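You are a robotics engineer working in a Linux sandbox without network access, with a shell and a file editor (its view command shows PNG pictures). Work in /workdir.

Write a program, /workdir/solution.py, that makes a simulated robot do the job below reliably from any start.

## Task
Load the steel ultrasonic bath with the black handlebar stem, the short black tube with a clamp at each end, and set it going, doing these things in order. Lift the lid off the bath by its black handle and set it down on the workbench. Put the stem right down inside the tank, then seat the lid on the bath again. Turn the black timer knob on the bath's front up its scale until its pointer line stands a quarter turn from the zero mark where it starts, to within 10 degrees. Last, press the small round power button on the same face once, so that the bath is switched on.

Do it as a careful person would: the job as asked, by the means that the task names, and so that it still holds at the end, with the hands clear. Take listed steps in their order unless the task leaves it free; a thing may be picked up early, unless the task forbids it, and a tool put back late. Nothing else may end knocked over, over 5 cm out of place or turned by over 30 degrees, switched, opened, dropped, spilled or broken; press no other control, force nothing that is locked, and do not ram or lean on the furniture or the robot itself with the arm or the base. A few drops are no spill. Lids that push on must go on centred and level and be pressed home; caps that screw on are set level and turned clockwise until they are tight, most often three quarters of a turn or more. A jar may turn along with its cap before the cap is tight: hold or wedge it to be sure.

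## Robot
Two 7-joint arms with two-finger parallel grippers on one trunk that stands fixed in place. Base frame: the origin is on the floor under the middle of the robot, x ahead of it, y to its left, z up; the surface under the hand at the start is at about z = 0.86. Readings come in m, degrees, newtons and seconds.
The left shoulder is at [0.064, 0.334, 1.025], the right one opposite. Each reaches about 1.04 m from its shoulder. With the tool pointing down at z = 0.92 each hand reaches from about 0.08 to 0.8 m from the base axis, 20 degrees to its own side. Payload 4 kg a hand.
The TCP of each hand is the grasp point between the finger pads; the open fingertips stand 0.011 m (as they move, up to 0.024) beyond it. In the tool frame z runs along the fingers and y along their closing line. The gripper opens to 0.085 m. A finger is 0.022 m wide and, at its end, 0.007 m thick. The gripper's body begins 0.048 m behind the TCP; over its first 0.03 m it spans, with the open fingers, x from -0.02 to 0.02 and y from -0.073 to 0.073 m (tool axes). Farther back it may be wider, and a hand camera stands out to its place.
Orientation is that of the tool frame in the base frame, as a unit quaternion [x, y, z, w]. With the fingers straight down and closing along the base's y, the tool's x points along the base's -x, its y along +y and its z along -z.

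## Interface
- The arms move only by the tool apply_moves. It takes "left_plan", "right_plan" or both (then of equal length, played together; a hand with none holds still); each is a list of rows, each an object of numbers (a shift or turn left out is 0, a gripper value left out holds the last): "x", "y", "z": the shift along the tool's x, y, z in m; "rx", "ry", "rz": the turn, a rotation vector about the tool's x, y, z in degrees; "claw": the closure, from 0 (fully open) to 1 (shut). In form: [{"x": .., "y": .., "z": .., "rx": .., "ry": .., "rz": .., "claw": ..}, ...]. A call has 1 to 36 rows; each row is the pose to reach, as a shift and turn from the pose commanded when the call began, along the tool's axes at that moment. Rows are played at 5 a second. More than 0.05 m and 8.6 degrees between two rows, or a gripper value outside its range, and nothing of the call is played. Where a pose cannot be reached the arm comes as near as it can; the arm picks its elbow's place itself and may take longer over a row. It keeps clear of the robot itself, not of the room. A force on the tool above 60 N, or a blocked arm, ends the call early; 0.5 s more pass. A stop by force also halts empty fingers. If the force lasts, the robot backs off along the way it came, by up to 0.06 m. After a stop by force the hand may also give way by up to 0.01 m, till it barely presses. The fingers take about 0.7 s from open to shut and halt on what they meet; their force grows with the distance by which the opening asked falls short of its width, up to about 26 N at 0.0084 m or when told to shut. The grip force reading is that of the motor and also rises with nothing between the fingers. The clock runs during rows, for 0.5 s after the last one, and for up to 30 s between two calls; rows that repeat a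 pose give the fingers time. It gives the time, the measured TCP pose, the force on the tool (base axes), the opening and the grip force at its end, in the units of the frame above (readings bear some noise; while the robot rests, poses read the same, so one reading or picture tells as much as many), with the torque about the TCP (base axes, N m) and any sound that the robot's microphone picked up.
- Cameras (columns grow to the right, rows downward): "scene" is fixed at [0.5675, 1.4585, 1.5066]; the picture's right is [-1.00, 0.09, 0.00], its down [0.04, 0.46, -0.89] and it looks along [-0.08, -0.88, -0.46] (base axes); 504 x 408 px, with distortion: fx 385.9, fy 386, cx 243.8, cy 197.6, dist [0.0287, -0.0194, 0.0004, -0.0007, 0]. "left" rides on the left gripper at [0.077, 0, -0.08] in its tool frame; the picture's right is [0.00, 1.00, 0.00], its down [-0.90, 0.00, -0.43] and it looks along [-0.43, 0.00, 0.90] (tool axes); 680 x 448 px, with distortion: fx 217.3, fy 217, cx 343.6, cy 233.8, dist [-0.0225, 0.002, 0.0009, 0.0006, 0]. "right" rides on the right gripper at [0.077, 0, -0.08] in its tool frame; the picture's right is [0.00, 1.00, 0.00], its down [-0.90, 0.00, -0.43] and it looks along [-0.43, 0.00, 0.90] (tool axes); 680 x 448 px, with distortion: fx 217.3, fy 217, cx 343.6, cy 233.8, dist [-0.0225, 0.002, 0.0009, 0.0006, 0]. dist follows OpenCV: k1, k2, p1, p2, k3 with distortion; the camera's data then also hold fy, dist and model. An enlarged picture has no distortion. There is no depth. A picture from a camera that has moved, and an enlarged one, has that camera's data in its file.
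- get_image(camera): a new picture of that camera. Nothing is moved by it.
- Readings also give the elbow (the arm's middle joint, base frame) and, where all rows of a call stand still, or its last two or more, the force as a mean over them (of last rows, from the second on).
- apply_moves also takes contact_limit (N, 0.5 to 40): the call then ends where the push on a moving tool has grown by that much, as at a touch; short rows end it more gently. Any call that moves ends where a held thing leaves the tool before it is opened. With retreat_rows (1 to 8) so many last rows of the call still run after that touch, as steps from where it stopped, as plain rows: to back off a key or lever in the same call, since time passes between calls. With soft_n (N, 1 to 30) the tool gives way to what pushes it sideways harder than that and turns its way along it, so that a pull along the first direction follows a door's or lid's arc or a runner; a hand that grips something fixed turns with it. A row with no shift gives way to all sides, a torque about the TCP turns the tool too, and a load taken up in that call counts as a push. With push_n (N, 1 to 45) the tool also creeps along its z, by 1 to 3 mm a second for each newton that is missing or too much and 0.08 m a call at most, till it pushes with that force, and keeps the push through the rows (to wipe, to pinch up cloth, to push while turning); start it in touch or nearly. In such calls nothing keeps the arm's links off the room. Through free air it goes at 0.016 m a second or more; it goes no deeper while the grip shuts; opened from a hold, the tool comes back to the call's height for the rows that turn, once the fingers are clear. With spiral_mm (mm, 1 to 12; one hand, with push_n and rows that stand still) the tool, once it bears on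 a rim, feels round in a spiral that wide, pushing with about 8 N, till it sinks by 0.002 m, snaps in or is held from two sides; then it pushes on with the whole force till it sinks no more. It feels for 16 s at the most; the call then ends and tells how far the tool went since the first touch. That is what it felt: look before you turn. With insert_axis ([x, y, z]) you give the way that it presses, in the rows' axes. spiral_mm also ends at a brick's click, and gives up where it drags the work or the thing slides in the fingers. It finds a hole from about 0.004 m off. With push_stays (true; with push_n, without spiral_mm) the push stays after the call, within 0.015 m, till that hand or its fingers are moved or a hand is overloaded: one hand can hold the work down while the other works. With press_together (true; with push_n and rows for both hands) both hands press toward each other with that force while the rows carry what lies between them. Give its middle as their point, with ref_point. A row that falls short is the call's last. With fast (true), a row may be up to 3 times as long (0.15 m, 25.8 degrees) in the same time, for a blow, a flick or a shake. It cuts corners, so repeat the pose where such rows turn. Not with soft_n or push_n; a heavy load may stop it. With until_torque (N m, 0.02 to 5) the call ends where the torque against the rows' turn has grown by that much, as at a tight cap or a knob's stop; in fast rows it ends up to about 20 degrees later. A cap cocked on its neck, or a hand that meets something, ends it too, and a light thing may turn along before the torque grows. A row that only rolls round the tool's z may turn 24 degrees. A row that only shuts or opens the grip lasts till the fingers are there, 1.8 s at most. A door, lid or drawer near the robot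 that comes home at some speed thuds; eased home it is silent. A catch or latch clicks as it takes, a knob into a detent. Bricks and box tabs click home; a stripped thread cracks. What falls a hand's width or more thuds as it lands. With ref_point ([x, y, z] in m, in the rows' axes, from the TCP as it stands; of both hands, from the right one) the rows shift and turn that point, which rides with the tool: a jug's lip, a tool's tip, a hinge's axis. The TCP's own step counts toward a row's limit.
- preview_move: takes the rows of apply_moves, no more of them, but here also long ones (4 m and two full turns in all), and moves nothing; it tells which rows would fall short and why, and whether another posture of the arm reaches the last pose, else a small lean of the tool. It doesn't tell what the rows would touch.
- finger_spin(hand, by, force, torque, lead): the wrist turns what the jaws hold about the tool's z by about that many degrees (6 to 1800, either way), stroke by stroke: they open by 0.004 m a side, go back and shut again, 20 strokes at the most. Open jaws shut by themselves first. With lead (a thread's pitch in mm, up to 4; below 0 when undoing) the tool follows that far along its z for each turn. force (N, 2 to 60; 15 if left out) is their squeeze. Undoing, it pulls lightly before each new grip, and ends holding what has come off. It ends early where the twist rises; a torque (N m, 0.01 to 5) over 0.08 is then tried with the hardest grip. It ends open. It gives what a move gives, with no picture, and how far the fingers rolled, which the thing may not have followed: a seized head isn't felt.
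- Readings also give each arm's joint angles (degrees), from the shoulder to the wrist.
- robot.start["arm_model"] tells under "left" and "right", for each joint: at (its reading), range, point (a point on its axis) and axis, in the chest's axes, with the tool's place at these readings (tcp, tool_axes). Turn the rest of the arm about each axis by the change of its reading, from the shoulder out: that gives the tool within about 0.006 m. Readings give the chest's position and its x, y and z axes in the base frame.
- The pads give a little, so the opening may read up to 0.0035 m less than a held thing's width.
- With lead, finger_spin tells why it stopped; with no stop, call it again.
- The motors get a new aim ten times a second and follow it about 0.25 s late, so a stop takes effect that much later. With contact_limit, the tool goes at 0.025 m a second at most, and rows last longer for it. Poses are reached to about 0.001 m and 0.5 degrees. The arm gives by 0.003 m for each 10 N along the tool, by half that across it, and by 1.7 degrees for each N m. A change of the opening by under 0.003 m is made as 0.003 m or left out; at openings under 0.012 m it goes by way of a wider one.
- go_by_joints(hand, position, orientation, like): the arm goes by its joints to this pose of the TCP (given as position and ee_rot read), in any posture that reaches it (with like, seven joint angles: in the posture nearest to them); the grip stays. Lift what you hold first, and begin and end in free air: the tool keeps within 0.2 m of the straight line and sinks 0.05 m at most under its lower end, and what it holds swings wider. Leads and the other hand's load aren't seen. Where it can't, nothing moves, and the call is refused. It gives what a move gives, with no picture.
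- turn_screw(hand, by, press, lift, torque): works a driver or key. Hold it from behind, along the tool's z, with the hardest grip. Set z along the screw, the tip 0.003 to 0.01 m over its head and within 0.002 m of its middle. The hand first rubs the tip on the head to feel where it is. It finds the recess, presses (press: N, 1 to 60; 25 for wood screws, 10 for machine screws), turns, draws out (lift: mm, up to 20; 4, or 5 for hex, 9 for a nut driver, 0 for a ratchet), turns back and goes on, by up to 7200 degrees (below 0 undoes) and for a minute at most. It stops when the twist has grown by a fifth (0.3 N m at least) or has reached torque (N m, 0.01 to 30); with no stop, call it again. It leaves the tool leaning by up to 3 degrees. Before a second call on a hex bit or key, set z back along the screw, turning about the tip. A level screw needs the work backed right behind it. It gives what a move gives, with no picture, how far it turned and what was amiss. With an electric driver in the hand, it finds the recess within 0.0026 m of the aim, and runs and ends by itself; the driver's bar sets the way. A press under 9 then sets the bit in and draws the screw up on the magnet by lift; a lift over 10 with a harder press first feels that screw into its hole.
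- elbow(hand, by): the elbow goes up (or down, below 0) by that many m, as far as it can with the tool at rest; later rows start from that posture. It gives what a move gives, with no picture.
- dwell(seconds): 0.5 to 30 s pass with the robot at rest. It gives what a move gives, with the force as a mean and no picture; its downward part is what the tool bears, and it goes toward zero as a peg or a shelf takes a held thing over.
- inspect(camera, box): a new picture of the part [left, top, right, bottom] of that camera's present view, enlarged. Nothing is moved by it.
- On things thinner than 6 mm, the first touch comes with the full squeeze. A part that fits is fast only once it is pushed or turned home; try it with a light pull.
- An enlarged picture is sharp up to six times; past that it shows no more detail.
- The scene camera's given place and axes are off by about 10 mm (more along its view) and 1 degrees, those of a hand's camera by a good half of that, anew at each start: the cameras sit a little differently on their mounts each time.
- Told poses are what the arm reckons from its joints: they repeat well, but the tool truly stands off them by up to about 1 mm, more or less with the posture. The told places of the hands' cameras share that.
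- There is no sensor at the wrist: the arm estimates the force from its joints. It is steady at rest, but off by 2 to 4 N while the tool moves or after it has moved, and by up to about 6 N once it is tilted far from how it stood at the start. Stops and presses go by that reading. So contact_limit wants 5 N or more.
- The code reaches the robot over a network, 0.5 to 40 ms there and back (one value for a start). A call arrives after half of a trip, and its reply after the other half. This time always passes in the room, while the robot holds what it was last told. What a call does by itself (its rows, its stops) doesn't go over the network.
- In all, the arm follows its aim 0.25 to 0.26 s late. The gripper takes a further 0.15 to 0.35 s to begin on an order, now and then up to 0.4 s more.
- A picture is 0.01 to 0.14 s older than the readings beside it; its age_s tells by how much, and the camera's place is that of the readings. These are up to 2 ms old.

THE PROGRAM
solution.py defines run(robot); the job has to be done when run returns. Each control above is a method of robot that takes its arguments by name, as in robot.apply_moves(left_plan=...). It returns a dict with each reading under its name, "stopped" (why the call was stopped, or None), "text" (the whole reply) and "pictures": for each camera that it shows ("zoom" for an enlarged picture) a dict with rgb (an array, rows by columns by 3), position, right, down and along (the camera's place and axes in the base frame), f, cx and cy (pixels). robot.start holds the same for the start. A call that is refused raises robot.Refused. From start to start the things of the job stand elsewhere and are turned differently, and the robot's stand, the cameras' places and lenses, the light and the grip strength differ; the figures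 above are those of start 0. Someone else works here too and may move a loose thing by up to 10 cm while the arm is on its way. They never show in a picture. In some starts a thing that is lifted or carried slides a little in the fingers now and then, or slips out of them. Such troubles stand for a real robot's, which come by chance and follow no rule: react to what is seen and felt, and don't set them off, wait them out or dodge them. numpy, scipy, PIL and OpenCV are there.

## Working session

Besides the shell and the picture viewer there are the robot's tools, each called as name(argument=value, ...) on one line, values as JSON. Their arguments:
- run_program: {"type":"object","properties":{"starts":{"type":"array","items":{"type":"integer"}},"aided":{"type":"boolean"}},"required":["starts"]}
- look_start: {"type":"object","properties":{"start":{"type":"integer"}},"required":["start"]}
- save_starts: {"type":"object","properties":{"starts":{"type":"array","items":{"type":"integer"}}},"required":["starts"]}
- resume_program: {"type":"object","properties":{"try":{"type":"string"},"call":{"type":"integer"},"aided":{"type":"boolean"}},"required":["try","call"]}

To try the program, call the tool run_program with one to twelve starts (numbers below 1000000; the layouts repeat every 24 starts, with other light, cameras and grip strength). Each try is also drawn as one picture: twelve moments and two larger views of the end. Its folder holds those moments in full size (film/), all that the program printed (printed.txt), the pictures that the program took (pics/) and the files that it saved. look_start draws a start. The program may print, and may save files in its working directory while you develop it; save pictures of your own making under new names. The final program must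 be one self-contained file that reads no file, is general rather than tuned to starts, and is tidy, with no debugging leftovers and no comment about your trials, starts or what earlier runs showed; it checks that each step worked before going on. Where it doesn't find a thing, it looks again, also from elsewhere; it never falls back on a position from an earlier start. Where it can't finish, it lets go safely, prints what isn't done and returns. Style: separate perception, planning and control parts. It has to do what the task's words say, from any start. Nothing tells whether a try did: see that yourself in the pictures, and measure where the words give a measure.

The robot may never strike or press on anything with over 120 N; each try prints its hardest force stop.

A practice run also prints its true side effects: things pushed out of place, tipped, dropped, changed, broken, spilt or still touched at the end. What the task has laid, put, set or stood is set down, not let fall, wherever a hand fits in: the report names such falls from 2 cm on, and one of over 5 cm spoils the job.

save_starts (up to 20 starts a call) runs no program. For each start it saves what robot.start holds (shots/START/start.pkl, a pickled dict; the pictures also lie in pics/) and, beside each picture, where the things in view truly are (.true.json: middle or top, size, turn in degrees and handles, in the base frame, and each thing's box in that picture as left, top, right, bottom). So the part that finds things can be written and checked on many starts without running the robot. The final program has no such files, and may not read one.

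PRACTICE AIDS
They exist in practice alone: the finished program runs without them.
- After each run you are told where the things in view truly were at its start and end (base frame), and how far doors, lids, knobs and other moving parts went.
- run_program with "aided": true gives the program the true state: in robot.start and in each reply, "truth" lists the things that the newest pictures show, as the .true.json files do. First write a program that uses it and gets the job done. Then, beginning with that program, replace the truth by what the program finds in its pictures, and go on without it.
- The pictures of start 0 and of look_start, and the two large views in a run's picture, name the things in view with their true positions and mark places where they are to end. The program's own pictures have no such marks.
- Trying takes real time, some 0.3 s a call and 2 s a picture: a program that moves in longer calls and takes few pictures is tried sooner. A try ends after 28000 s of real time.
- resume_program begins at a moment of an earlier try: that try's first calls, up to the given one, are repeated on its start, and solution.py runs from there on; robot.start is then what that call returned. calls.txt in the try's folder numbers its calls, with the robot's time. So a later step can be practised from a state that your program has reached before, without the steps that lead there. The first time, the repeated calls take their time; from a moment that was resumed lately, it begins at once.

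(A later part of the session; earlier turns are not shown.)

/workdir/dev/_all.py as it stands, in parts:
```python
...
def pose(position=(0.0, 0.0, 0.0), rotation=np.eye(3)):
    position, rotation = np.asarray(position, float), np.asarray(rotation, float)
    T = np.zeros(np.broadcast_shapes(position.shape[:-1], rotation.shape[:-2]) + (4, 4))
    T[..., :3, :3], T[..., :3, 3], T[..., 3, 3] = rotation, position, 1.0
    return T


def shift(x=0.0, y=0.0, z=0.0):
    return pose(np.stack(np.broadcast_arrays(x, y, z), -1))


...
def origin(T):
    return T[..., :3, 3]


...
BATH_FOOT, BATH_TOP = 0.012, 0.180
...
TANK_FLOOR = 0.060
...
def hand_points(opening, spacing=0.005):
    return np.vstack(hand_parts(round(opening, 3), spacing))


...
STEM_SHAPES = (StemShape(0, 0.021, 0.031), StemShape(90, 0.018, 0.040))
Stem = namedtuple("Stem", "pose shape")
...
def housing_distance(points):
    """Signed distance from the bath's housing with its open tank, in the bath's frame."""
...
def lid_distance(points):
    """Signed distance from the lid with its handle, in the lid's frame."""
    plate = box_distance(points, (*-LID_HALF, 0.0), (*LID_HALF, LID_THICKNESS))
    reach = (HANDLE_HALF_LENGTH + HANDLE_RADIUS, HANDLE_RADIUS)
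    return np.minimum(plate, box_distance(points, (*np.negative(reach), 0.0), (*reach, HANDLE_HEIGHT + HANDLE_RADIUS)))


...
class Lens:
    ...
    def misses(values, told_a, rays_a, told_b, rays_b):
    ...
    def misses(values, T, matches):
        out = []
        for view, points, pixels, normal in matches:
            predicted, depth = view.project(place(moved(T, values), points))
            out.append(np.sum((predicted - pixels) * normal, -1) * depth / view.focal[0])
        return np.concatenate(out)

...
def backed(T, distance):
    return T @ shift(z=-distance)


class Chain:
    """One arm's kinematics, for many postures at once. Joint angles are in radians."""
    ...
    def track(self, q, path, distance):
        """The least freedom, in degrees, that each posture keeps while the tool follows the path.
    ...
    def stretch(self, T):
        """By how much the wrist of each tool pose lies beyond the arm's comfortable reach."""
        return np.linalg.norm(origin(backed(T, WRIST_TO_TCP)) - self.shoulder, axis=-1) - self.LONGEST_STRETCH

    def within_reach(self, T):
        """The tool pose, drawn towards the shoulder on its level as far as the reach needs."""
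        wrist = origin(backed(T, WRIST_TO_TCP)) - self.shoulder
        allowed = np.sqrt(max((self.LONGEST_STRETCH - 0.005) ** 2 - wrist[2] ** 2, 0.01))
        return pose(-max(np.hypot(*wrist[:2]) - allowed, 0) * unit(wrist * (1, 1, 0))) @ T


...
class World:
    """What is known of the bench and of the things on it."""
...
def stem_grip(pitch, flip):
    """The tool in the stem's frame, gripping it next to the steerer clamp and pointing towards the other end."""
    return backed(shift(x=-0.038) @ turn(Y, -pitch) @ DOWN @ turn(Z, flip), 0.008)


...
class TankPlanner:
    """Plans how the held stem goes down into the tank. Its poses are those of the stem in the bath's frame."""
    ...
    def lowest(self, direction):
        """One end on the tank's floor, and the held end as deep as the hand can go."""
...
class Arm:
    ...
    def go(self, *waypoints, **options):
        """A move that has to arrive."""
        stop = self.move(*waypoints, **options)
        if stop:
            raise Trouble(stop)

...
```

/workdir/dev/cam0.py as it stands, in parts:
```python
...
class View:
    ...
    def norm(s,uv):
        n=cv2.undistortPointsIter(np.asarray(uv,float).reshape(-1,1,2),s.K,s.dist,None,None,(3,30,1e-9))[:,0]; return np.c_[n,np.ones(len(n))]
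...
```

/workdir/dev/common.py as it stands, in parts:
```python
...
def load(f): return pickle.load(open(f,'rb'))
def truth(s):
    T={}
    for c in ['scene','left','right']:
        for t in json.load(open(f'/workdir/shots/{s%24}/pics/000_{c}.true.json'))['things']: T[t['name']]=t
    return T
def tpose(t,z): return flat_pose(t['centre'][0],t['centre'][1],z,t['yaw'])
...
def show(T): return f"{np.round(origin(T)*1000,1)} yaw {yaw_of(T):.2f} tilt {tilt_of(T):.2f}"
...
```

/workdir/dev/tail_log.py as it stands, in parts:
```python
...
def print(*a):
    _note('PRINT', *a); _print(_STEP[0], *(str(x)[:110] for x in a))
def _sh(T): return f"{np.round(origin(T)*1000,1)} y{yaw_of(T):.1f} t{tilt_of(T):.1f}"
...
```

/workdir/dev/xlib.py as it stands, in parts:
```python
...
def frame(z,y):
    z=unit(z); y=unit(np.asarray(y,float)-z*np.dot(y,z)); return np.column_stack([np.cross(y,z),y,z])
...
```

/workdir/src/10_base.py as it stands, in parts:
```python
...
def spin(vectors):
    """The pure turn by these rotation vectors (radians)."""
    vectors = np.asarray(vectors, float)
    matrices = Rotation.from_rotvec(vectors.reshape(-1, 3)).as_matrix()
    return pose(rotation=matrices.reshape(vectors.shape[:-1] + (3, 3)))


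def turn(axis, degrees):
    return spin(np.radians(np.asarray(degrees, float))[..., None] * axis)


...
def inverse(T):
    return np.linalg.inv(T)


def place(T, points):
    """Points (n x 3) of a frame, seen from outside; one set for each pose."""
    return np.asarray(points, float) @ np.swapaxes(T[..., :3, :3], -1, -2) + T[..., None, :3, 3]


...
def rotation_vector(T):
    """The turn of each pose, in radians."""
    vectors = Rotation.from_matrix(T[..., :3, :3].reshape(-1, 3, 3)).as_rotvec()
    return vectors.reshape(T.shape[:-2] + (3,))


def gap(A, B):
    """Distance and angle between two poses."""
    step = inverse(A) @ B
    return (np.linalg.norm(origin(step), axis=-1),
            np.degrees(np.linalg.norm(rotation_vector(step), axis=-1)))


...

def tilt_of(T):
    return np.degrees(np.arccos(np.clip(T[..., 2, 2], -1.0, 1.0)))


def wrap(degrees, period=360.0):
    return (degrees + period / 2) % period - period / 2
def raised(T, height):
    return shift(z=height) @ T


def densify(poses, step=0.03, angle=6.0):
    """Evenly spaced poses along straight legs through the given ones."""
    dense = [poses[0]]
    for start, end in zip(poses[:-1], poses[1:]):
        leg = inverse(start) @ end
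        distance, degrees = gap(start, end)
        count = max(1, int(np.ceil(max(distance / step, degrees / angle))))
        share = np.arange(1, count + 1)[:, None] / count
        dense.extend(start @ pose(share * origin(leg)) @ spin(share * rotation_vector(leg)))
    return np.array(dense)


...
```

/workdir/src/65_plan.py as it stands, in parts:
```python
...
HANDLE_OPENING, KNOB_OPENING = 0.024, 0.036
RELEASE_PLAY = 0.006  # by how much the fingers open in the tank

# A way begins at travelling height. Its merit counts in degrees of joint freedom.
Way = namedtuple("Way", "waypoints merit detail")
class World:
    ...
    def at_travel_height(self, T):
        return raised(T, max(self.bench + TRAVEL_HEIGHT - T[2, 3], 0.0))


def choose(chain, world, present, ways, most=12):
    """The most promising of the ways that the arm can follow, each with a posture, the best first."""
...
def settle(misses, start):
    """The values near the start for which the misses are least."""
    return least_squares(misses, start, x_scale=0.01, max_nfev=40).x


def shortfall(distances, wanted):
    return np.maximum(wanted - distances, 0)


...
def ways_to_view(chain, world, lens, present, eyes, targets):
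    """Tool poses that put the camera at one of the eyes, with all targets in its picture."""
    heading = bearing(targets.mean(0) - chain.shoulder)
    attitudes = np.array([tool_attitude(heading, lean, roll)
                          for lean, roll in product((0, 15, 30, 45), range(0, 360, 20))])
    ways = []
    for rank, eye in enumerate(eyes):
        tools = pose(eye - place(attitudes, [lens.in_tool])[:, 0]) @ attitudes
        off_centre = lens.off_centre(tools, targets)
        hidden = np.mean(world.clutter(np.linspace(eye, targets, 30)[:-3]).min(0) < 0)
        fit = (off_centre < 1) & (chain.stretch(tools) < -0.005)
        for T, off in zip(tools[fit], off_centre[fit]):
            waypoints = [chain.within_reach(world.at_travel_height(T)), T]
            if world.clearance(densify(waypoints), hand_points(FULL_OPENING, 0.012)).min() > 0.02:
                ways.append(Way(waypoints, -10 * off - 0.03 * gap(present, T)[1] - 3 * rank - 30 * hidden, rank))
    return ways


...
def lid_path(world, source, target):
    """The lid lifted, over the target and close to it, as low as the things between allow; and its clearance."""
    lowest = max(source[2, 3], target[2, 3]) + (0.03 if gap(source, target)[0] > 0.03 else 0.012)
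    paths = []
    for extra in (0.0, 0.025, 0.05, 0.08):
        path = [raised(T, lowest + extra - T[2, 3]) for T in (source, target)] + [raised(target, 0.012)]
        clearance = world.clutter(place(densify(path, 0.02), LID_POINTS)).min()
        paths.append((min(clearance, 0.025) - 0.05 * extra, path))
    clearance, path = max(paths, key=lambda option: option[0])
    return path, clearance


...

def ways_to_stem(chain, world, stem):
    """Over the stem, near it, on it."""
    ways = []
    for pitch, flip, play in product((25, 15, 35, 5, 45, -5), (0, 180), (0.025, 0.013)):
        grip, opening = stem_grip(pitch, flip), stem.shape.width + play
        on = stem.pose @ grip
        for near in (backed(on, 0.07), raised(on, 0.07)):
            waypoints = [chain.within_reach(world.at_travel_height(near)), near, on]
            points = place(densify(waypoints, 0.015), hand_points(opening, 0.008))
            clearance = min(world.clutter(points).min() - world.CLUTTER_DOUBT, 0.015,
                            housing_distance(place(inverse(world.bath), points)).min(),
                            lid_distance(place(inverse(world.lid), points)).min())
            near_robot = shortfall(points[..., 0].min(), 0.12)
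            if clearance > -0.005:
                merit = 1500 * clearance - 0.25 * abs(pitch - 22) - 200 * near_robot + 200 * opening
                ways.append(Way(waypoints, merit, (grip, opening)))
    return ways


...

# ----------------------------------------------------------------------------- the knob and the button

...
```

```bash
cd /workdir/dev && cat > t_tank.py <<'E'
from common import *
import time
class FakeRoom:
    def __init__(s): s.bench=0.86; s.low=np.array([0.12,-0.8]); s.high=np.array([1.0,0.8])
    def leave_out(s,*a): pass
    def clutter_distance(s): return lambda p: np.full(p.shape[:-1],0.1)
def layout(n):
    T=truth(n); st=load(f'/workdir/shots/{n}/start.pkl')
    bath=tpose(T['ultrasonic bath'],0.86); w=World(FakeRoom(),bath)
    w.stem=Stem(tpose(T['handlebar stem'],0.881),STEM_SHAPES[0]); w.lid=shift(0.6,5,0.86)
    chest=pose(st['chest position'],np.transpose(st['chest axes']))
    chains={s:Chain(st['arm_model'][s],chest) for s in ('left','right')}
    side=min(chains,key=lambda s:np.linalg.norm(chains[s].shoulder-origin(bath)))
    return chains[side],w,np.radians(st[side+'_joint angles'])
if __name__=='__main__':
  for n in eval(sys.argv[1]):
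    chain,w,q=layout(n); print('layout',n,show(w.bath),'stem',show(w.stem.pose),np.round(np.degrees(chain.limits)).tolist() if n==0 else '')
    for pitch in (5,15,25,35,45):
        out=[]
        for flip in (0,180):
            t=time.time(); P=TankPlanner(chain,w,stem_grip(pitch,flip))
            for d in (0,180):
                T=P.lowest(d); ok=not P.misses(T,0.002,0.002)[:-1].any()
                out.append(f"{(T[2,3]-TANK_FLOOR-0.021)*1000:4.0f}{' ' if ok else '!'} sl{np.degrees(np.arcsin(-T[2,0])):3.0f} st{chain.stretch(w.bath@T@P.grip)*1000:4.0f}")
        print('  ',pitch,' | '.join(out),f'{time.time()-t:.2f}s')
E
python3 t_tank.py '[0,1,6,13]'
```

```text
layout 0 [ 752. -279.  860.] yaw -123.00 tilt 0.00 stem [ 304. -130.  881.] yaw -25.00 tilt 0.00 [[-175.0, 175.0], [-126.0, 126.0], [-175.0, 175.0], [2.0, 145.0], [-175.0, 175.0], [-117.0, 117.0], [-175.0, 175.0]]
   5   36  sl 34 st -31 |   47  sl 48 st  -4 |   34  sl 31 st -17 |   35  sl 32 st  -4 0.31s
   15   34  sl 32 st  -4 |   35  sl 33 st  -4 |   34  sl 32 st  -4 |   52  sl 59 st  -4 0.39s
   25   36  sl 33 st  -4 |   30  sl 27 st  -4 |   36  sl 33 st  -4 |   30  sl 27 st  -4 0.40s
   35   41  sl 39 st  -4 |   31  sl 28 st  -4 |   41  sl 39 st  -4 |   31  sl 28 st  -4 0.50s
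   45   43  sl 42 st  -4 |   34  sl 30 st  -9 |   43  sl 42 st  -4 |   34  sl 30 st  -9 0.38s
layout 1 [ 866. -255.  860.] yaw -110.00 tilt 0.00 stem [442. -80. 881.] yaw 26.00 tilt 0.00 
   5   43  sl 44 st  -4 |   43! sl 40 st  -4 |   39! sl 36 st  -4 |   38! sl 34 st  -4 0.18s
   15   42! sl 39 st  -4 |   47  sl 48 st  -4 |   42! sl 39 st  -4 |   45  sl 44 st  -4 0.42s
   25   48  sl 47 st  -4 |   47  sl 46 st  -4 |   48  sl 47 st  -4 |   47  sl 45 st  -4 0.40s
   35   51  sl 56 st  -4 |   47  sl 46 st  -4 |   52  sl 62 st  -4 |   47  sl 46 st  -4 0.40s
   45   53  sl 61 st  -4 |   50  sl 52 st  -4 |   53  sl 61 st  -4 |   50  sl 52 st  -4 0.41s
layout 6 [740. 293. 860.] yaw -80.00 tilt 0.00 stem [453. 480. 881.] yaw -14.00 tilt 0.00 
   5   40  sl 39 st  -4 |   37  sl 36 st  -4 |   35  sl 33 st  -7 |   37  sl 36 st  -4 0.38s
   15   37  sl 34 st  -4 |   33  sl 31 st -14 |   37  sl 34 st  -4 |   33  sl 31 st -14 0.44s
   25   30  sl 27 st  -4 |   31  sl 28 st  -4 |   30  sl 27 st  -4 |   31  sl 28 st  -4 0.44s
   35   31  sl 28 st -11 |   37  sl 34 st  -4 |   31  sl 28 st -11 |   37  sl 34 st  -4 0.38s
   45   34  sl 32 st  -4 |   40  sl 37 st  -4 |   34  sl 32 st  -4 |   40  sl 37 st  -4 0.43s
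layout 13 [ 845. -334.  860.] yaw -105.00 tilt 0.00 stem [ 425. -130.  881.] yaw 29.00 tilt 0.00 
   5   42  sl 42 st  -4 |   41  sl 39 st  -4 |   39  sl 37 st  -4 |   38! sl 33 st  -4 0.23s
   15   41  sl 37 st  -4 |   44  sl 43 st  -4 |   50! sl 54 st  -4 |   51! sl 53 st  -4 0.27s
   25   47  sl 45 st  -4 |   44  sl 42 st  -4 |   47  sl 45 st  -4 |   45  sl 43 st  -4 0.44s
   35   49  sl 49 st  -4 |   48  sl 47 st  -4 |   49  sl 49 st  -4 |   48  sl 47 st  -4 0.42s
   45   50  sl 52 st  -4 |   51  sl 54 st  -4 |   50  sl 52 st  -4 |   51  sl 54 st  -4 0.43s
```

```bash
cd /workdir && cp -r src src_v2 && python3 - <<'E'
import re
p='src/10_base.py'; s=open(p).read()
s=s.replace('''def densify(poses, step=0.03, angle=6.0):
    """Evenly spaced poses along straight legs through the given ones."""
    dense = [poses[0]]
    for start, end in zip(poses[:-1], poses[1:]):
        leg = inverse(start) @ end
        distance, degrees = gap(start, end)
        count = max(1, int(np.ceil(max(distance / step, degrees / angle))))
        share = np.arange(1, count + 1)[:, None] / count
        dense.extend(start @ pose(share * origin(leg)) @ spin(share * rotation_vector(leg)))
    return np.array(dense)
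''','''def at_height(T, z):
    return raised(T, z - T[2, 3])


def between(start, end, share):
    """The poses at these shares of the straight leg from the start to the end."""
    leg, share = inverse(start) @ end, np.asarray(share)[..., None]
    return start @ pose(share * origin(leg)) @ spin(share * rotation_vector(leg))


def densify(poses, step=0.03, angle=6.0):
    """Evenly spaced poses along straight legs through the given ones."""
    dense = [poses[0]]
    for start, end in zip(poses[:-1], poses[1:]):
        distance, degrees = gap(start, end)
        count = max(1, int(np.ceil(max(distance / step, degrees / angle))))
        dense.extend(between(start, end, np.arange(1, count + 1) / count))
    return np.array(dense)
''')
s=s.replace('''def tilt_of(T):
    return np.degrees(np.arccos(np.clip(T[..., 2, 2], -1.0, 1.0)))


''','')
open(p,'w').write(s)

p='src/65_plan.py'; s=open(p).read()
a=s.index('def ways_to_stem('); b=s.index('# ----------------------------------------------------------------------------- the knob and the button')
s=s[:a]+'''def way_onto_stem(chain, world, grip):
    """The best way over the stem, near it and on it; its detail is the opening of the fingers."""
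    on, ways = world.stem.pose @ grip, []
    for near, play in product((backed(on, 0.07), raised(on, 0.07)), (0.025, 0.013)):
        waypoints = [chain.within_reach(world.at_travel_height(near)), near, on]
        opening = world.stem.shape.width + play
        points = place(densify(waypoints, 0.015), hand_points(opening, 0.008))
        clearance = min(world.clutter(points).min() - world.CLUTTER_DOUBT, 0.015,
                        housing_distance(place(inverse(world.bath), points)).min(),
                        lid_distance(place(inverse(world.lid), points)).min())
        if clearance > -0.005:
            near_robot = shortfall(points[..., 0].min(), 0.12)
            ways.append(Way(waypoints, 1500 * clearance - 200 * near_robot + 200 * play, opening))
    return max(ways, key=lambda way: way.merit, default=None)


class TankPlanner:
    """Plans how the held stem goes down into the tank. Its poses are those of the stem in the bath's frame."""

    SURE_TOUCH = 0.003  # the stem is to meet the floor this much before the hand is at its lowest

    def __init__(self, chain, world, grip):
        self.chain, self.world, self.grip = chain, world, grip
        self.points = world.stem.shape.points
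        hand = hand_points(world.stem.shape.width + RELEASE_PLAY, 0.008)
        self.hand = place(grip, hand[hand[:, 2] > -0.18])

    def misses(self, T, hand_margin, stem_margin):
        """How far the hand and the stem are from keeping clear of the tank's walls, and the arm within reach."""
        off_floor = np.maximum(place(T, self.points), (-1, -1, TANK_FLOOR + 0.03))
        return np.r_[shortfall(housing_distance(place(T, self.hand)), hand_margin),
                     shortfall(housing_distance(off_floor), stem_margin),
                     4 * shortfall(-self.chain.stretch(self.world.bath @ T @ self.grip), 0.004)]

    def lowest(self, direction):
        """One end on the tank's floor, and the held end as deep as the hand can go."""
        def stem_at(values):
            x, y, yaw, slant, roll = values
            T = shift(x, y) @ spin(10 * roll * X) @ turn(Z, direction) @ spin(10 * yaw * Z) @ spin(10 * slant * Y)
            return raised(T, TANK_FLOOR - self.SURE_TOUCH - place(T, self.points)[:, 2].min())

        def misses(values):
            T = stem_at(values)
            return np.r_[self.misses(T, 0.0045, 0.008), 0.08 * (T[2, 3] - TANK_FLOOR), 0.03 * values]

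        return stem_at(settle(misses, np.array([0, 0, 0, 0.07, 0.02])))

    def next_above(self, T, margin):
        def stem_at(values):
            return pose(origin(T) + (*values[:2], 0.015)) @ spin(10 * values[2:]) @ pose(rotation=T[:3, :3])

        def misses(values):
            return np.r_[self.misses(stem_at(values), margin, margin + 0.003), 0.3 * values]

        return stem_at(settle(misses, np.zeros(5)))

    def descent(self, direction):
        """From over the rim down to the floor, with the stem along the tank this way round; None if it cannot be."""
        stems = [self.lowest(direction)]
        while place(stems[-1], self.points)[:, 2].min() < BATH_TOP + 0.02:
            stems.append(self.next_above(stems[-1], min(0.0045 + 0.002 * len(stems), 0.016)))
        if any(self.misses(T, 0.002, 0.002)[:-1].any() for T in densify(stems, 0.004, 2.0)):
            return None
        return np.array(stems[::-1])


def way_across(chain, world, grip, lifted, entry):
    """The tool's way with the stem from where it was lifted to over the tank, as low as the things between allow.

    Its detail is its clearance.
    """
    load = np.vstack([hand_points(world.stem.shape.width, 0.015), place(inverse(grip), world.stem.shape.points)])
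    enough, ways = min(0.035, world.clearance(lifted, load) - 0.003), []
    for rise, extra, share in product((0.0, 0.08, 0.16, 0.24), (0.02, 0.06), (0.7, 0.5, 0.3)):
        corners = (raised(lifted, rise), at_height(between(lifted, entry, share), entry[2, 3] + extra), raised(entry, 0.02))
        waypoints = [chain.within_reach(T) for T in corners]
        clearance = world.clearance(densify([lifted, *waypoints], 0.025, 10), load).min()
        ways.append(Way([*waypoints, entry], 1000 * min(clearance, 0.035) - 30 * rise, clearance))
        if clearance > enough:
            break
    return max(ways, key=lambda way: way.merit)


def way_into_tank(chain, world, grip, lifted, direction):
    """The lifted stem's way across and down; its detail is the way across and the descent. None if there is none."""
    descent = TankPlanner(chain, world, grip).descent(direction)
    if descent is None:
        return None
    tools = world.bath @ descent @ grip
    across = way_across(chain, world, grip, lifted, tools[0])
    if across.detail < 0.0:
        return None
    merit = across.merit - 1000 * descent[-1, 2, 3] - 0.04 * gap(lifted, tools[0])[1]
    return Way([*across.waypoints, *tools[1:]], merit, (across.waypoints, descent))


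def ways_for_stem(chain, world):
    """Ways to take the stem and to carry it down into the tank."""
    ways = []
    for pitches in ((25, 15, 35), (5, 45, -5)):
        for grip in (stem_grip(pitch, flip) for pitch, flip in product(pitches, (0, 180))):
            onto, lifted = way_onto_stem(chain, world, grip), raised(world.stem.pose @ grip, STEM_LIFT)
            for direction in (0, 180) if onto else ():
                into = way_into_tank(chain, world, grip, lifted, direction)
                if into:
                    ways.append(Way([*onto.waypoints, lifted, *into.waypoints], onto.merit + into.merit,
                                    (grip, onto.detail, direction, into)))
    return ways


'''+s[b:]
s=s.replace('''RELEASE_PLAY = 0.006  # by how much the fingers open in the tank
''','''RELEASE_PLAY = 0.006  # by how much the fingers open in the tank
STEM_LIFT = 0.07
''')
s=s.replace('''    ways = []
    for pitches in ((25, 15, 35), (5, 45, -5)):
        for grip in (stem_grip(pitch, flip) for pitch, flip in product(pitches, (0, 180))):
            onto, lifted = way_onto_stem(chain, world, grip), raised(world.stem.pose @ grip, STEM_LIFT)
            for direction in (0, 180) if onto else ():
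                into = way_into_tank(chain, world, grip, lifted, direction)
                if into:
                    ways.append(Way([*onto.waypoints, lifted, *into.waypoints], onto.merit + into.merit,
                                    (grip, onto.detail, direction, into)))
    return ways
''','''    ways = []
    for pitch, flip in product((-5, 5, 15, 25, 35, 45), (0, 180)):
        grip = stem_grip(pitch, flip)
        onto, lifted = way_onto_stem(chain, world, grip), raised(world.stem.pose @ grip, STEM_LIFT)
        for direction in (0, 180) if onto else ():
            into = way_into_tank(chain, world, grip, lifted, direction)
            if into:
                ways.append(Way([*onto.waypoints, lifted, *into.waypoints], onto.merit + into.merit,
                                (grip, onto.detail, direction, into)))
    return ways
''')
s=s.replace("path = [raised(T, lowest + extra - T[2, 3]) for T in (source, target)]","path = [at_height(T, lowest + extra) for T in (source, target)]")
open(p,'w').write(s)
E
cat >> dev/common.py <<'E'
E
sed -i 's/^def show(T)/def tilt_of(T): return np.degrees(np.arccos(np.clip(T[..., 2, 2], -1.0, 1.0)))\ndef show(T)/' dev/common.py
sed -i 's/^def _sh(T)/def tilt_of(T): return np.degrees(np.arccos(np.clip(T[..., 2, 2], -1.0, 1.0)))\ndef _sh(T)/' dev/tail_log.py
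cd dev && cat > t_tank2.py <<'E'
from t_tank import *
for n in eval(sys.argv[1]):
    chain,w,q=layout(n); t=time.time(); ways=ways_for_stem(chain,w); t1=time.time()
    opts=choose(chain,w,q,ways); t2=time.time()
    print('layout',n,len(ways),'ways',len(opts),'options',f'{t1-t:.1f}s {t2-t1:.1f}s')
    for way,post in opts[:3]:
        grip,op,d,into=way.detail; T=into.detail[1][-1]
        print(f"    merit {way.merit:.1f} pitch {180-tilt_of(grip):.0f} dir {d} turn {gap(way.waypoints[3],way.waypoints[7])[1]:.0f} drop {(T[2,3]+0.003-TANK_FLOOR-0.021)*1000:.0f} free {chain.track(post[None],densify(way.waypoints,0.04,10),w.distance)[0]:.0f}",np.round(np.degrees(post)), [int(1000*(W[2,3]-.86)) for W in way.waypoints[3:8]])
E
(python3 t_tank2.py 'range(0,12)' > /tmp/a.txt & python3 t_tank2.py 'range(12,24)' > /tmp/b.txt; wait); cat /tmp/a.txt /tmp/b.txt
```

```text
layout 0 19 ways 12 options 14.1s 2.3s
    merit -54.6 pitch 15 dir 0 turn 97 drop 35 free 15 [69. -4.  7. 86. 16. 97. 95.] [98, 98, 314, 314, 294]
    merit -54.6 pitch 15 dir 0 turn 97 drop 35 free 16 [ 47.  -3. -13.  85.  14.  97.  97.] [98, 98, 314, 314, 294]
    merit -58.3 pitch 5 dir 0 turn 96 drop 39 free 16 [ 55.  -3.   3.  83.   5.  99. 104.] [98, 98, 318, 318, 298]
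layout 1 16 ways 12 options 12.1s 2.2s
    merit -19.2 pitch 5 dir 180 turn 88 drop 0 free 6 [  14.   24.  -38.   54. -166. -111.  -19.] [98, 98, 275, 275, 255]
    merit -19.2 pitch 5 dir 180 turn 88 drop 0 free 5 [  60.   24.   50.   56.  162. -112.    8.] [98, 98, 275, 275, 255]
    merit -63.8 pitch 15 dir 180 turn 101 drop 44 free 16 [ 38.   1.   2.  81.   3.  83. -10.] [98, 98, 325, 325, 305]
layout 2 19 ways 12 options 15.1s 2.0s
    merit -61.3 pitch 15 dir 0 turn 132 drop 41 free 14 [ 46.  -7.  -3.  88.   7.  85. 150.] [98, 98, 321, 321, 301]
    merit -63.3 pitch 5 dir 0 turn 133 drop 42 free 16 [ 54.   1.  10.  79.   2.  95. 156.] [98, 98, 323, 323, 303]
    merit -60.7 pitch 5 dir 0 turn 129 drop 40 free 16 [ 49.   1.   5.  79.   2.  95. -24.] [98, 98, 319, 319, 299]
layout 3 17 ways 6 options 16.7s 2.2s
    merit -57.6 pitch 5 dir 180 turn 161 drop 36 free 7 [ 44.  23.   4.  51.   2. 110.  45.] [98, 98, 311, 311, 291]
    merit -58.1 pitch 5 dir 0 turn 46 drop 41 free 7 [ 44.  23.   4.  51.   2. 110.  45.] [98, 98, 321, 321, 301]
    merit -54.9 pitch 5 dir 0 turn 42 drop 38 free 7 [  42.   23.    1.   51.    3.  110. -136.] [98, 98, 316, 316, 296]
layout 4 20 ways 12 options 11.3s 2.2s
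    merit -51.4 pitch 15 dir 180 turn 57 drop 34 free 9 [ 12.  -7.  18.  88. -12. 104. 112.] [98, 98, 305, 305, 285]
    merit -50.7 pitch 35 dir 180 turn 60 drop 33 free 9 [ 85. -30.  75.  88.  -7. 104.  95.] [97, 97, 305, 305, 285]
    merit -51.4 pitch 15 dir 180 turn 57 drop 34 free 9 [-14.  -6.  -4.  88. -14. 105. 116.] [98, 98, 305, 305, 285]
layout 5 20 ways 12 options 12.4s 5.2s
    merit -54.9 pitch 5 dir 180 turn 40 drop 38 free 9 [ 19. -11.  -8.  90.  -6.  98.  56.] [98, 98, 314, 314, 294]
    merit -54.9 pitch 5 dir 180 turn 40 drop 38 free 9 [  0. -11. -21.  89.  -9.  99.  61.] [98, 98, 314, 314, 294]
    merit -52.5 pitch 15 dir 180 turn 39 drop 35 free 3 [ 17. -15.   2.  95. -13.  95.  67.] [98, 98, 312, 312, 292]
layout 6 22 ways 12 options 12.5s 1.7s
    merit -51.0 pitch 25 dir 0 turn 69 drop 33 free 16 [-43.  -5.   2.  90. -21.  82.  60.] [98, 98, 305, 305, 285]
    merit -51.0 pitch 25 dir 0 turn 69 drop 33 free 15 [-21.  -6.  22.  90. -19.  81.  57.] [98, 98, 305, 305, 285]
    merit -51.0 pitch 25 dir 0 turn 69 drop 33 free 16 [ -52.   -4.   -5.   90.  -22.   82. -119.] [98, 98, 305, 305, 285]
layout 7 18 ways 12 options 12.1s 1.7s
    merit -59.0 pitch 5 dir 0 turn 150 drop 38 free 16 [ 54.  -4.   5.  84.   3.  96. -31.] [98, 98, 315, 315, 295]
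    merit -59.0 pitch 5 dir 0 turn 150 drop 38 free 16 [ 34.  -3. -13.  84.   2.  95. -29.] [98, 98, 315, 315, 295]
    merit -56.9 pitch 15 dir 0 turn 150 drop 35 free 9 [ 55. -11.  -2.  92.   9.  88. 142.] [98, 98, 315, 315, 295]
layout 8 17 ways 12 options 14.8s 2.4s
    merit -51.4 pitch 15 dir 180 turn 60 drop 33 free 16 [ -6.  13. -32.  70.  -8. 101.  96.] [98, 98, 305, 305, 285]
    merit -51.4 pitch 15 dir 180 turn 60 drop 33 free 14 [ 15.  10.  -2.  70. -14. 103. 102.] [98, 98, 305, 305, 285]
    merit -51.6 pitch 35 dir 180 turn 83 drop 33 free 16 [-36.  28. -66.  69.  -9. 101.  92.] [97, 97, 301, 301, 281]
layout 9 15 ways 2 options 13.1s 1.6s
    merit -59.5 pitch 5 dir 0 turn 60 drop 42 free 9 [ 21.  17.  -1.  60.   1. 108.   4.] [98, 98, 323, 323, 303]
    merit -59.5 pitch 5 dir 0 turn 60 drop 42 free 9 [  5.  19. -27.  59.   8. 108.  -3.] [98, 98, 323, 323, 303]
layout 10 20 ways 12 options 15.9s 2.3s
    merit -61.2 pitch 5 dir 0 turn 64 drop 43 free 14 [ 45.  13.  10.  66.   3. 103.  81.] [98, 98, 324, 324, 304]
    merit -61.2 pitch 5 dir 0 turn 64 drop 43 free 14 [ 65.  14.  40.  67.  -4. 103.  88.] [98, 98, 324, 324, 304]
    merit -59.5 pitch 5 dir 0 turn 66 drop 41 free 14 [  36.   13.   -1.   65.    5.  103. -102.] [98, 98, 322, 322, 302]
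layout 11 20 ways 12 options 11.9s 2.6s
    merit -53.6 pitch 25 dir 0 turn 134 drop 33 free 16 [ 73.   1.   7.  85.  23.  86. 111.] [98, 98, 327, 327, 307]
    merit -53.6 pitch 25 dir 0 turn 134 drop 33 free 16 [ 55.   1. -12.  84.  24.  86. 110.] [98, 98, 327, 327, 307]
    merit -53.6 pitch 25 dir 0 turn 134 drop 33 free 16 [ 64.   1.  -2.  85.  23.  86. -69.] [98, 98, 327, 327, 307]
layout 12 21 ways 12 options 16.8s 2.5s
    merit -54.2 pitch 25 dir 0 turn 71 drop 36 free 16 [73.  6.  3. 79. 25. 98. 85.] [98, 98, 311, 311, 291]
    merit -54.2 pitch 25 dir 0 turn 71 drop 36 free 16 [ 55.   7. -18.  79.  27.  99.  82.] [98, 98, 311, 311, 291]
    merit -56.0 pitch 15 dir 0 turn 82 drop 37 free 16 [68.  5.  9. 76. 14. 97. 95.] [98, 98, 315, 315, 295]
layout 13 17 ways 12 options 13.9s 2.5s
    merit -64.6 pitch 15 dir 0 turn 169 drop 42 free 16 [28. -5. -1. 86. -0. 83.  1.] [98, 98, 325, 325, 305]
    merit -64.6 pitch 15 dir 0 turn 169 drop 42 free 16 [  7.  -4. -19.  86.  -2.  83.   3.] [98, 98, 325, 325, 305]
    merit -64.5 pitch 5 dir 0 turn 165 drop 42 free 14 [-28.  18. -81.  74.  20.  98. 161.] [98, 98, 324, 324, 304]
layout 14 21 ways 12 options 12.6s 3.2s
    merit -56.4 pitch 5 dir 0 turn 48 drop 39 free 12 [  6.  -4.  -4.  84.   2. 105.  22.] [98, 98, 317, 317, 297]
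    merit -56.4 pitch 5 dir 0 turn 48 drop 39 free 12 [-13.  -4. -21.  84.   1. 105.  24.] [98, 98, 317, 317, 297]
    merit -54.9 pitch 5 dir 0 turn 46 drop 38 free 12 [  20.   -5.    8.   85.    2.  105. -159.] [98, 98, 315, 315, 295]
layout 15 20 ways 12 options 14.3s 2.0s
    merit -51.6 pitch 25 dir 0 turn 87 drop 33 free 16 [79.  1. 11. 85. 25. 95. 91.] [98, 98, 308, 308, 288]
    merit -51.6 pitch 25 dir 0 turn 87 drop 33 free 16 [ 57.   1. -11.  84.  25.  95.  90.] [98, 98, 308, 308, 288]
    merit -52.6 pitch 15 dir 0 turn 85 drop 34 free 16 [ 63.   2.   7.  80.  15.  95. 102.] [98, 98, 310, 310, 290]
layout 16 19 ways 12 options 15.9s 4.0s
    merit -59.3 pitch 15 dir 0 turn 165 drop 37 free 14 [13. -7. -6. 88. -8. 85. 27.] [98, 98, 316, 316, 296]
    merit -59.3 pitch 15 dir 0 turn 165 drop 37 free 15 [ -6.  -7. -21.  88. -10.  86.  30.] [98, 98, 316, 316, 296]
    merit -57.2 pitch 25 dir 180 turn 48 drop 40 free 5 [  2. -15.  -6.  98. -17.  77.  38.] [98, 98, 316, 316, 296]
layout 17 20 ways 8 options 11.0s 2.0s
    merit -55.8 pitch 5 dir 0 turn 42 drop 39 free 6 [  43.   25.    4.   48.    1.  111. -152.] [98, 98, 317, 317, 297]
    merit -55.8 pitch 5 dir 0 turn 42 drop 39 free 5 [  33.   26.  -17.   48.   10.  112. -158.] [98, 98, 317, 317, 297]
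    merit -61.6 pitch 5 dir 0 turn 52 drop 44 free 6 [ 41.  25.   0.  48.   2. 111.  27.] [98, 98, 324, 324, 304]
layout 18 21 ways 12 options 12.7s 2.5s
    merit -56.3 pitch 5 dir 0 turn 47 drop 39 free 13 [  47.   12.    3.   66.    4.  104. -122.] [98, 98, 317, 317, 297]
    merit -60.0 pitch 5 dir 0 turn 52 drop 42 free 13 [ 45.  12.  -1.  66.   4. 104.  57.] [98, 98, 322, 322, 302]
    merit -60.0 pitch 5 dir 0 turn 52 drop 42 free 13 [ 59.  12.  19.  67.   0. 104.  61.] [98, 98, 322, 322, 302]
layout 19 21 ways 10 options 10.3s 3.3s
    merit -56.3 pitch 5 dir 0 turn 46 drop 39 free 5 [ 49.  23.  -7.  51.   4. 111.  16.] [98, 98, 316, 316, 296]
    merit -56.3 pitch 5 dir 0 turn 46 drop 39 free 5 [ 38.  25. -29.  51.  13. 112.   9.] [98, 98, 316, 316, 296]
    merit -57.8 pitch 5 dir 0 turn 57 drop 40 free 5 [ 26.  16. -34.  65.   8.  97.  12.] [98, 98, 316, 316, 296]
layout 20 21 ways 12 options 14.9s 2.3s
    merit -57.3 pitch 5 dir 0 turn 94 drop 38 free 16 [ 42.  -1.  -7.  81.   5.  98. -72.] [98, 98, 316, 316, 296]
    merit -57.3 pitch 5 dir 0 turn 94 drop 38 free 16 [ 62.  -1.  12.  82.   5.  98. -72.] [98, 98, 316, 316, 296]
    merit -62.3 pitch 15 dir 0 turn 94 drop 43 free 16 [69. -3.  7. 85. 15. 97. 96.] [98, 98, 324, 324, 304]
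layout 21 15 ways 12 options 15.5s 2.4s
    merit -52.7 pitch 35 dir 180 turn 83 drop 34 free 16 [ 74.  13.   7.  76.  33.  97. -98.] [97, 97, 302, 302, 282]
    merit -52.7 pitch 35 dir 180 turn 83 drop 34 free 16 [ 90.  13.  28.  77.  29.  95. -94.] [97, 97, 302, 302, 282]
    merit -52.9 pitch 45 dir 180 turn 81 drop 32 free 16 [  83.   14.   10.   80.   41.   98. -104.] [96, 96, 300, 300, 280]
layout 22 19 ways 12 options 12.8s 3.2s
    merit -61.7 pitch 15 dir 180 turn 94 drop 42 free 12 [  -9.  -10.  -18.   90.  -10.   86. -152.] [98, 98, 324, 324, 304]
    merit -61.7 pitch 15 dir 180 turn 94 drop 42 free 11 [  18.  -10.    3.   91.   -5.   85. -158.] [98, 98, 324, 324, 304]
    merit -66.5 pitch 15 dir 0 turn 156 drop 45 free 11 [ -2. -10. -12.  90.  -9.  86.  27.] [98, 98, 327, 327, 307]
layout 23 17 ways 8 options 15.4s 1.9s
    merit -64.0 pitch 5 dir 0 turn 81 drop 45 free 16 [ 40.  16.   6.  62.   0.  98. -19.] [98, 98, 325, 325, 305]
    merit -64.0 pitch 5 dir 0 turn 81 drop 45 free 16 [ 55.  16.  29.  62.  -7.  98. -13.] [98, 98, 325, 325, 305]
    merit -55.5 pitch 5 dir 180 turn 106 drop 36 free 4 [ 34.  26.   0.  46.  -2. 113. -18.] [98, 98, 312, 312, 292]
```

```bash
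cd /workdir/dev && cat > t_tank3.py <<'E'
from t_tank import *
np.set_printoptions(precision=3,suppress=True,linewidth=200)
chain,w,q=layout(1)
for flip in (0,180):
    P=TankPlanner(chain,w,stem_grip(5,flip)); D=P.descent(180)
    if D is None: print(None); continue
    for T in D:
        tool=T@P.grip; print(origin(T)*1000, 'stem x',T[:3,0],'tool z',tool[:3,2],'tool y',tool[:3,1], 'hand',housing_distance(place(T,P.hand)).min()*1000, 'stretch',chain.stretch(w.bath@tool)*1000)
E
python3 t_tank3.py
```

```text
None
None
```

```bash
cd /workdir/dev && sed -i 's/stem_grip(5,flip)/stem_grip(-5,flip)/' t_tank3.py && python3 t_tank3.py
```

```text
[204.532 -79.391 243.169] stem x [-0.731 -0.673 -0.113] tool z [ 0.024  0.265 -0.964] tool y [ 0.681 -0.71  -0.179] hand 90.80164596638525 stretch -3.9952316461463466
[204.389 -78.692 228.169] stem x [-0.73  -0.676 -0.1  ] tool z [ 0.029  0.242 -0.97 ] tool y [ 0.682 -0.714 -0.158] hand 81.923286489027 stretch -3.995403308855283
[204.249 -78.01  213.169] stem x [-0.73  -0.678 -0.088] tool z [ 0.034  0.219 -0.975] tool y [ 0.683 -0.717 -0.137] hand 75.4436051387396 stretch -3.995580781363084
[204.113 -77.344 198.169] stem x [-0.729 -0.68  -0.076] tool z [ 0.038  0.197 -0.98 ] tool y [ 0.684 -0.72  -0.118] hand 71.32208695349479 stretch -3.995763425398202
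[203.981 -76.698 183.169] stem x [-0.728 -0.682 -0.065] tool z [ 0.043  0.175 -0.984] tool y [ 0.685 -0.722 -0.099] hand 65.30000272906408 stretch -3.995950714345664
[203.853 -76.073 168.169] stem x [-0.728 -0.684 -0.054] tool z [ 0.047  0.155 -0.987] tool y [ 0.686 -0.723 -0.081] hand 56.577214715506656 stretch -3.9962815276728403
[202.766 -74.92  153.169] stem x [-0.731 -0.681 -0.043] tool z [ 0.05   0.137 -0.989] tool y [ 0.683 -0.728 -0.066] hand 50.472499849023606 stretch -3.996544940004121
[201.37  -73.585 138.169] stem x [-0.735 -0.677 -0.033] tool z [ 0.053  0.121 -0.991] tool y [ 0.678 -0.733 -0.053] hand 44.80000598511736 stretch -3.9967683717685443
[199.983 -72.244 123.169] stem x [-0.74  -0.673 -0.024] tool z [ 0.055  0.105 -0.993] tool y [ 0.673 -0.739 -0.041] hand 39.16398529644301 stretch -3.996995460300079
[198.595 -70.885 108.169] stem x [-0.744 -0.667 -0.016] tool z [ 0.057  0.091 -0.994] tool y [ 0.668 -0.744 -0.03 ] hand 33.586997084493156 stretch -3.9972256288957064
[197.192 -69.498  93.169] stem x [-0.75  -0.662 -0.008] tool z [ 0.058  0.078 -0.995] tool y [ 0.662 -0.749 -0.02 ] hand 30.230649705500067 stretch -3.997375641912604
[195.966 -68.355  78.169] stem x [-0.754 -0.657 -0.   ] tool z [ 0.06   0.065 -0.996] tool y [ 0.657 -0.754 -0.01 ] hand 28.11336820262264 stretch -3.998152074964567
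None
```

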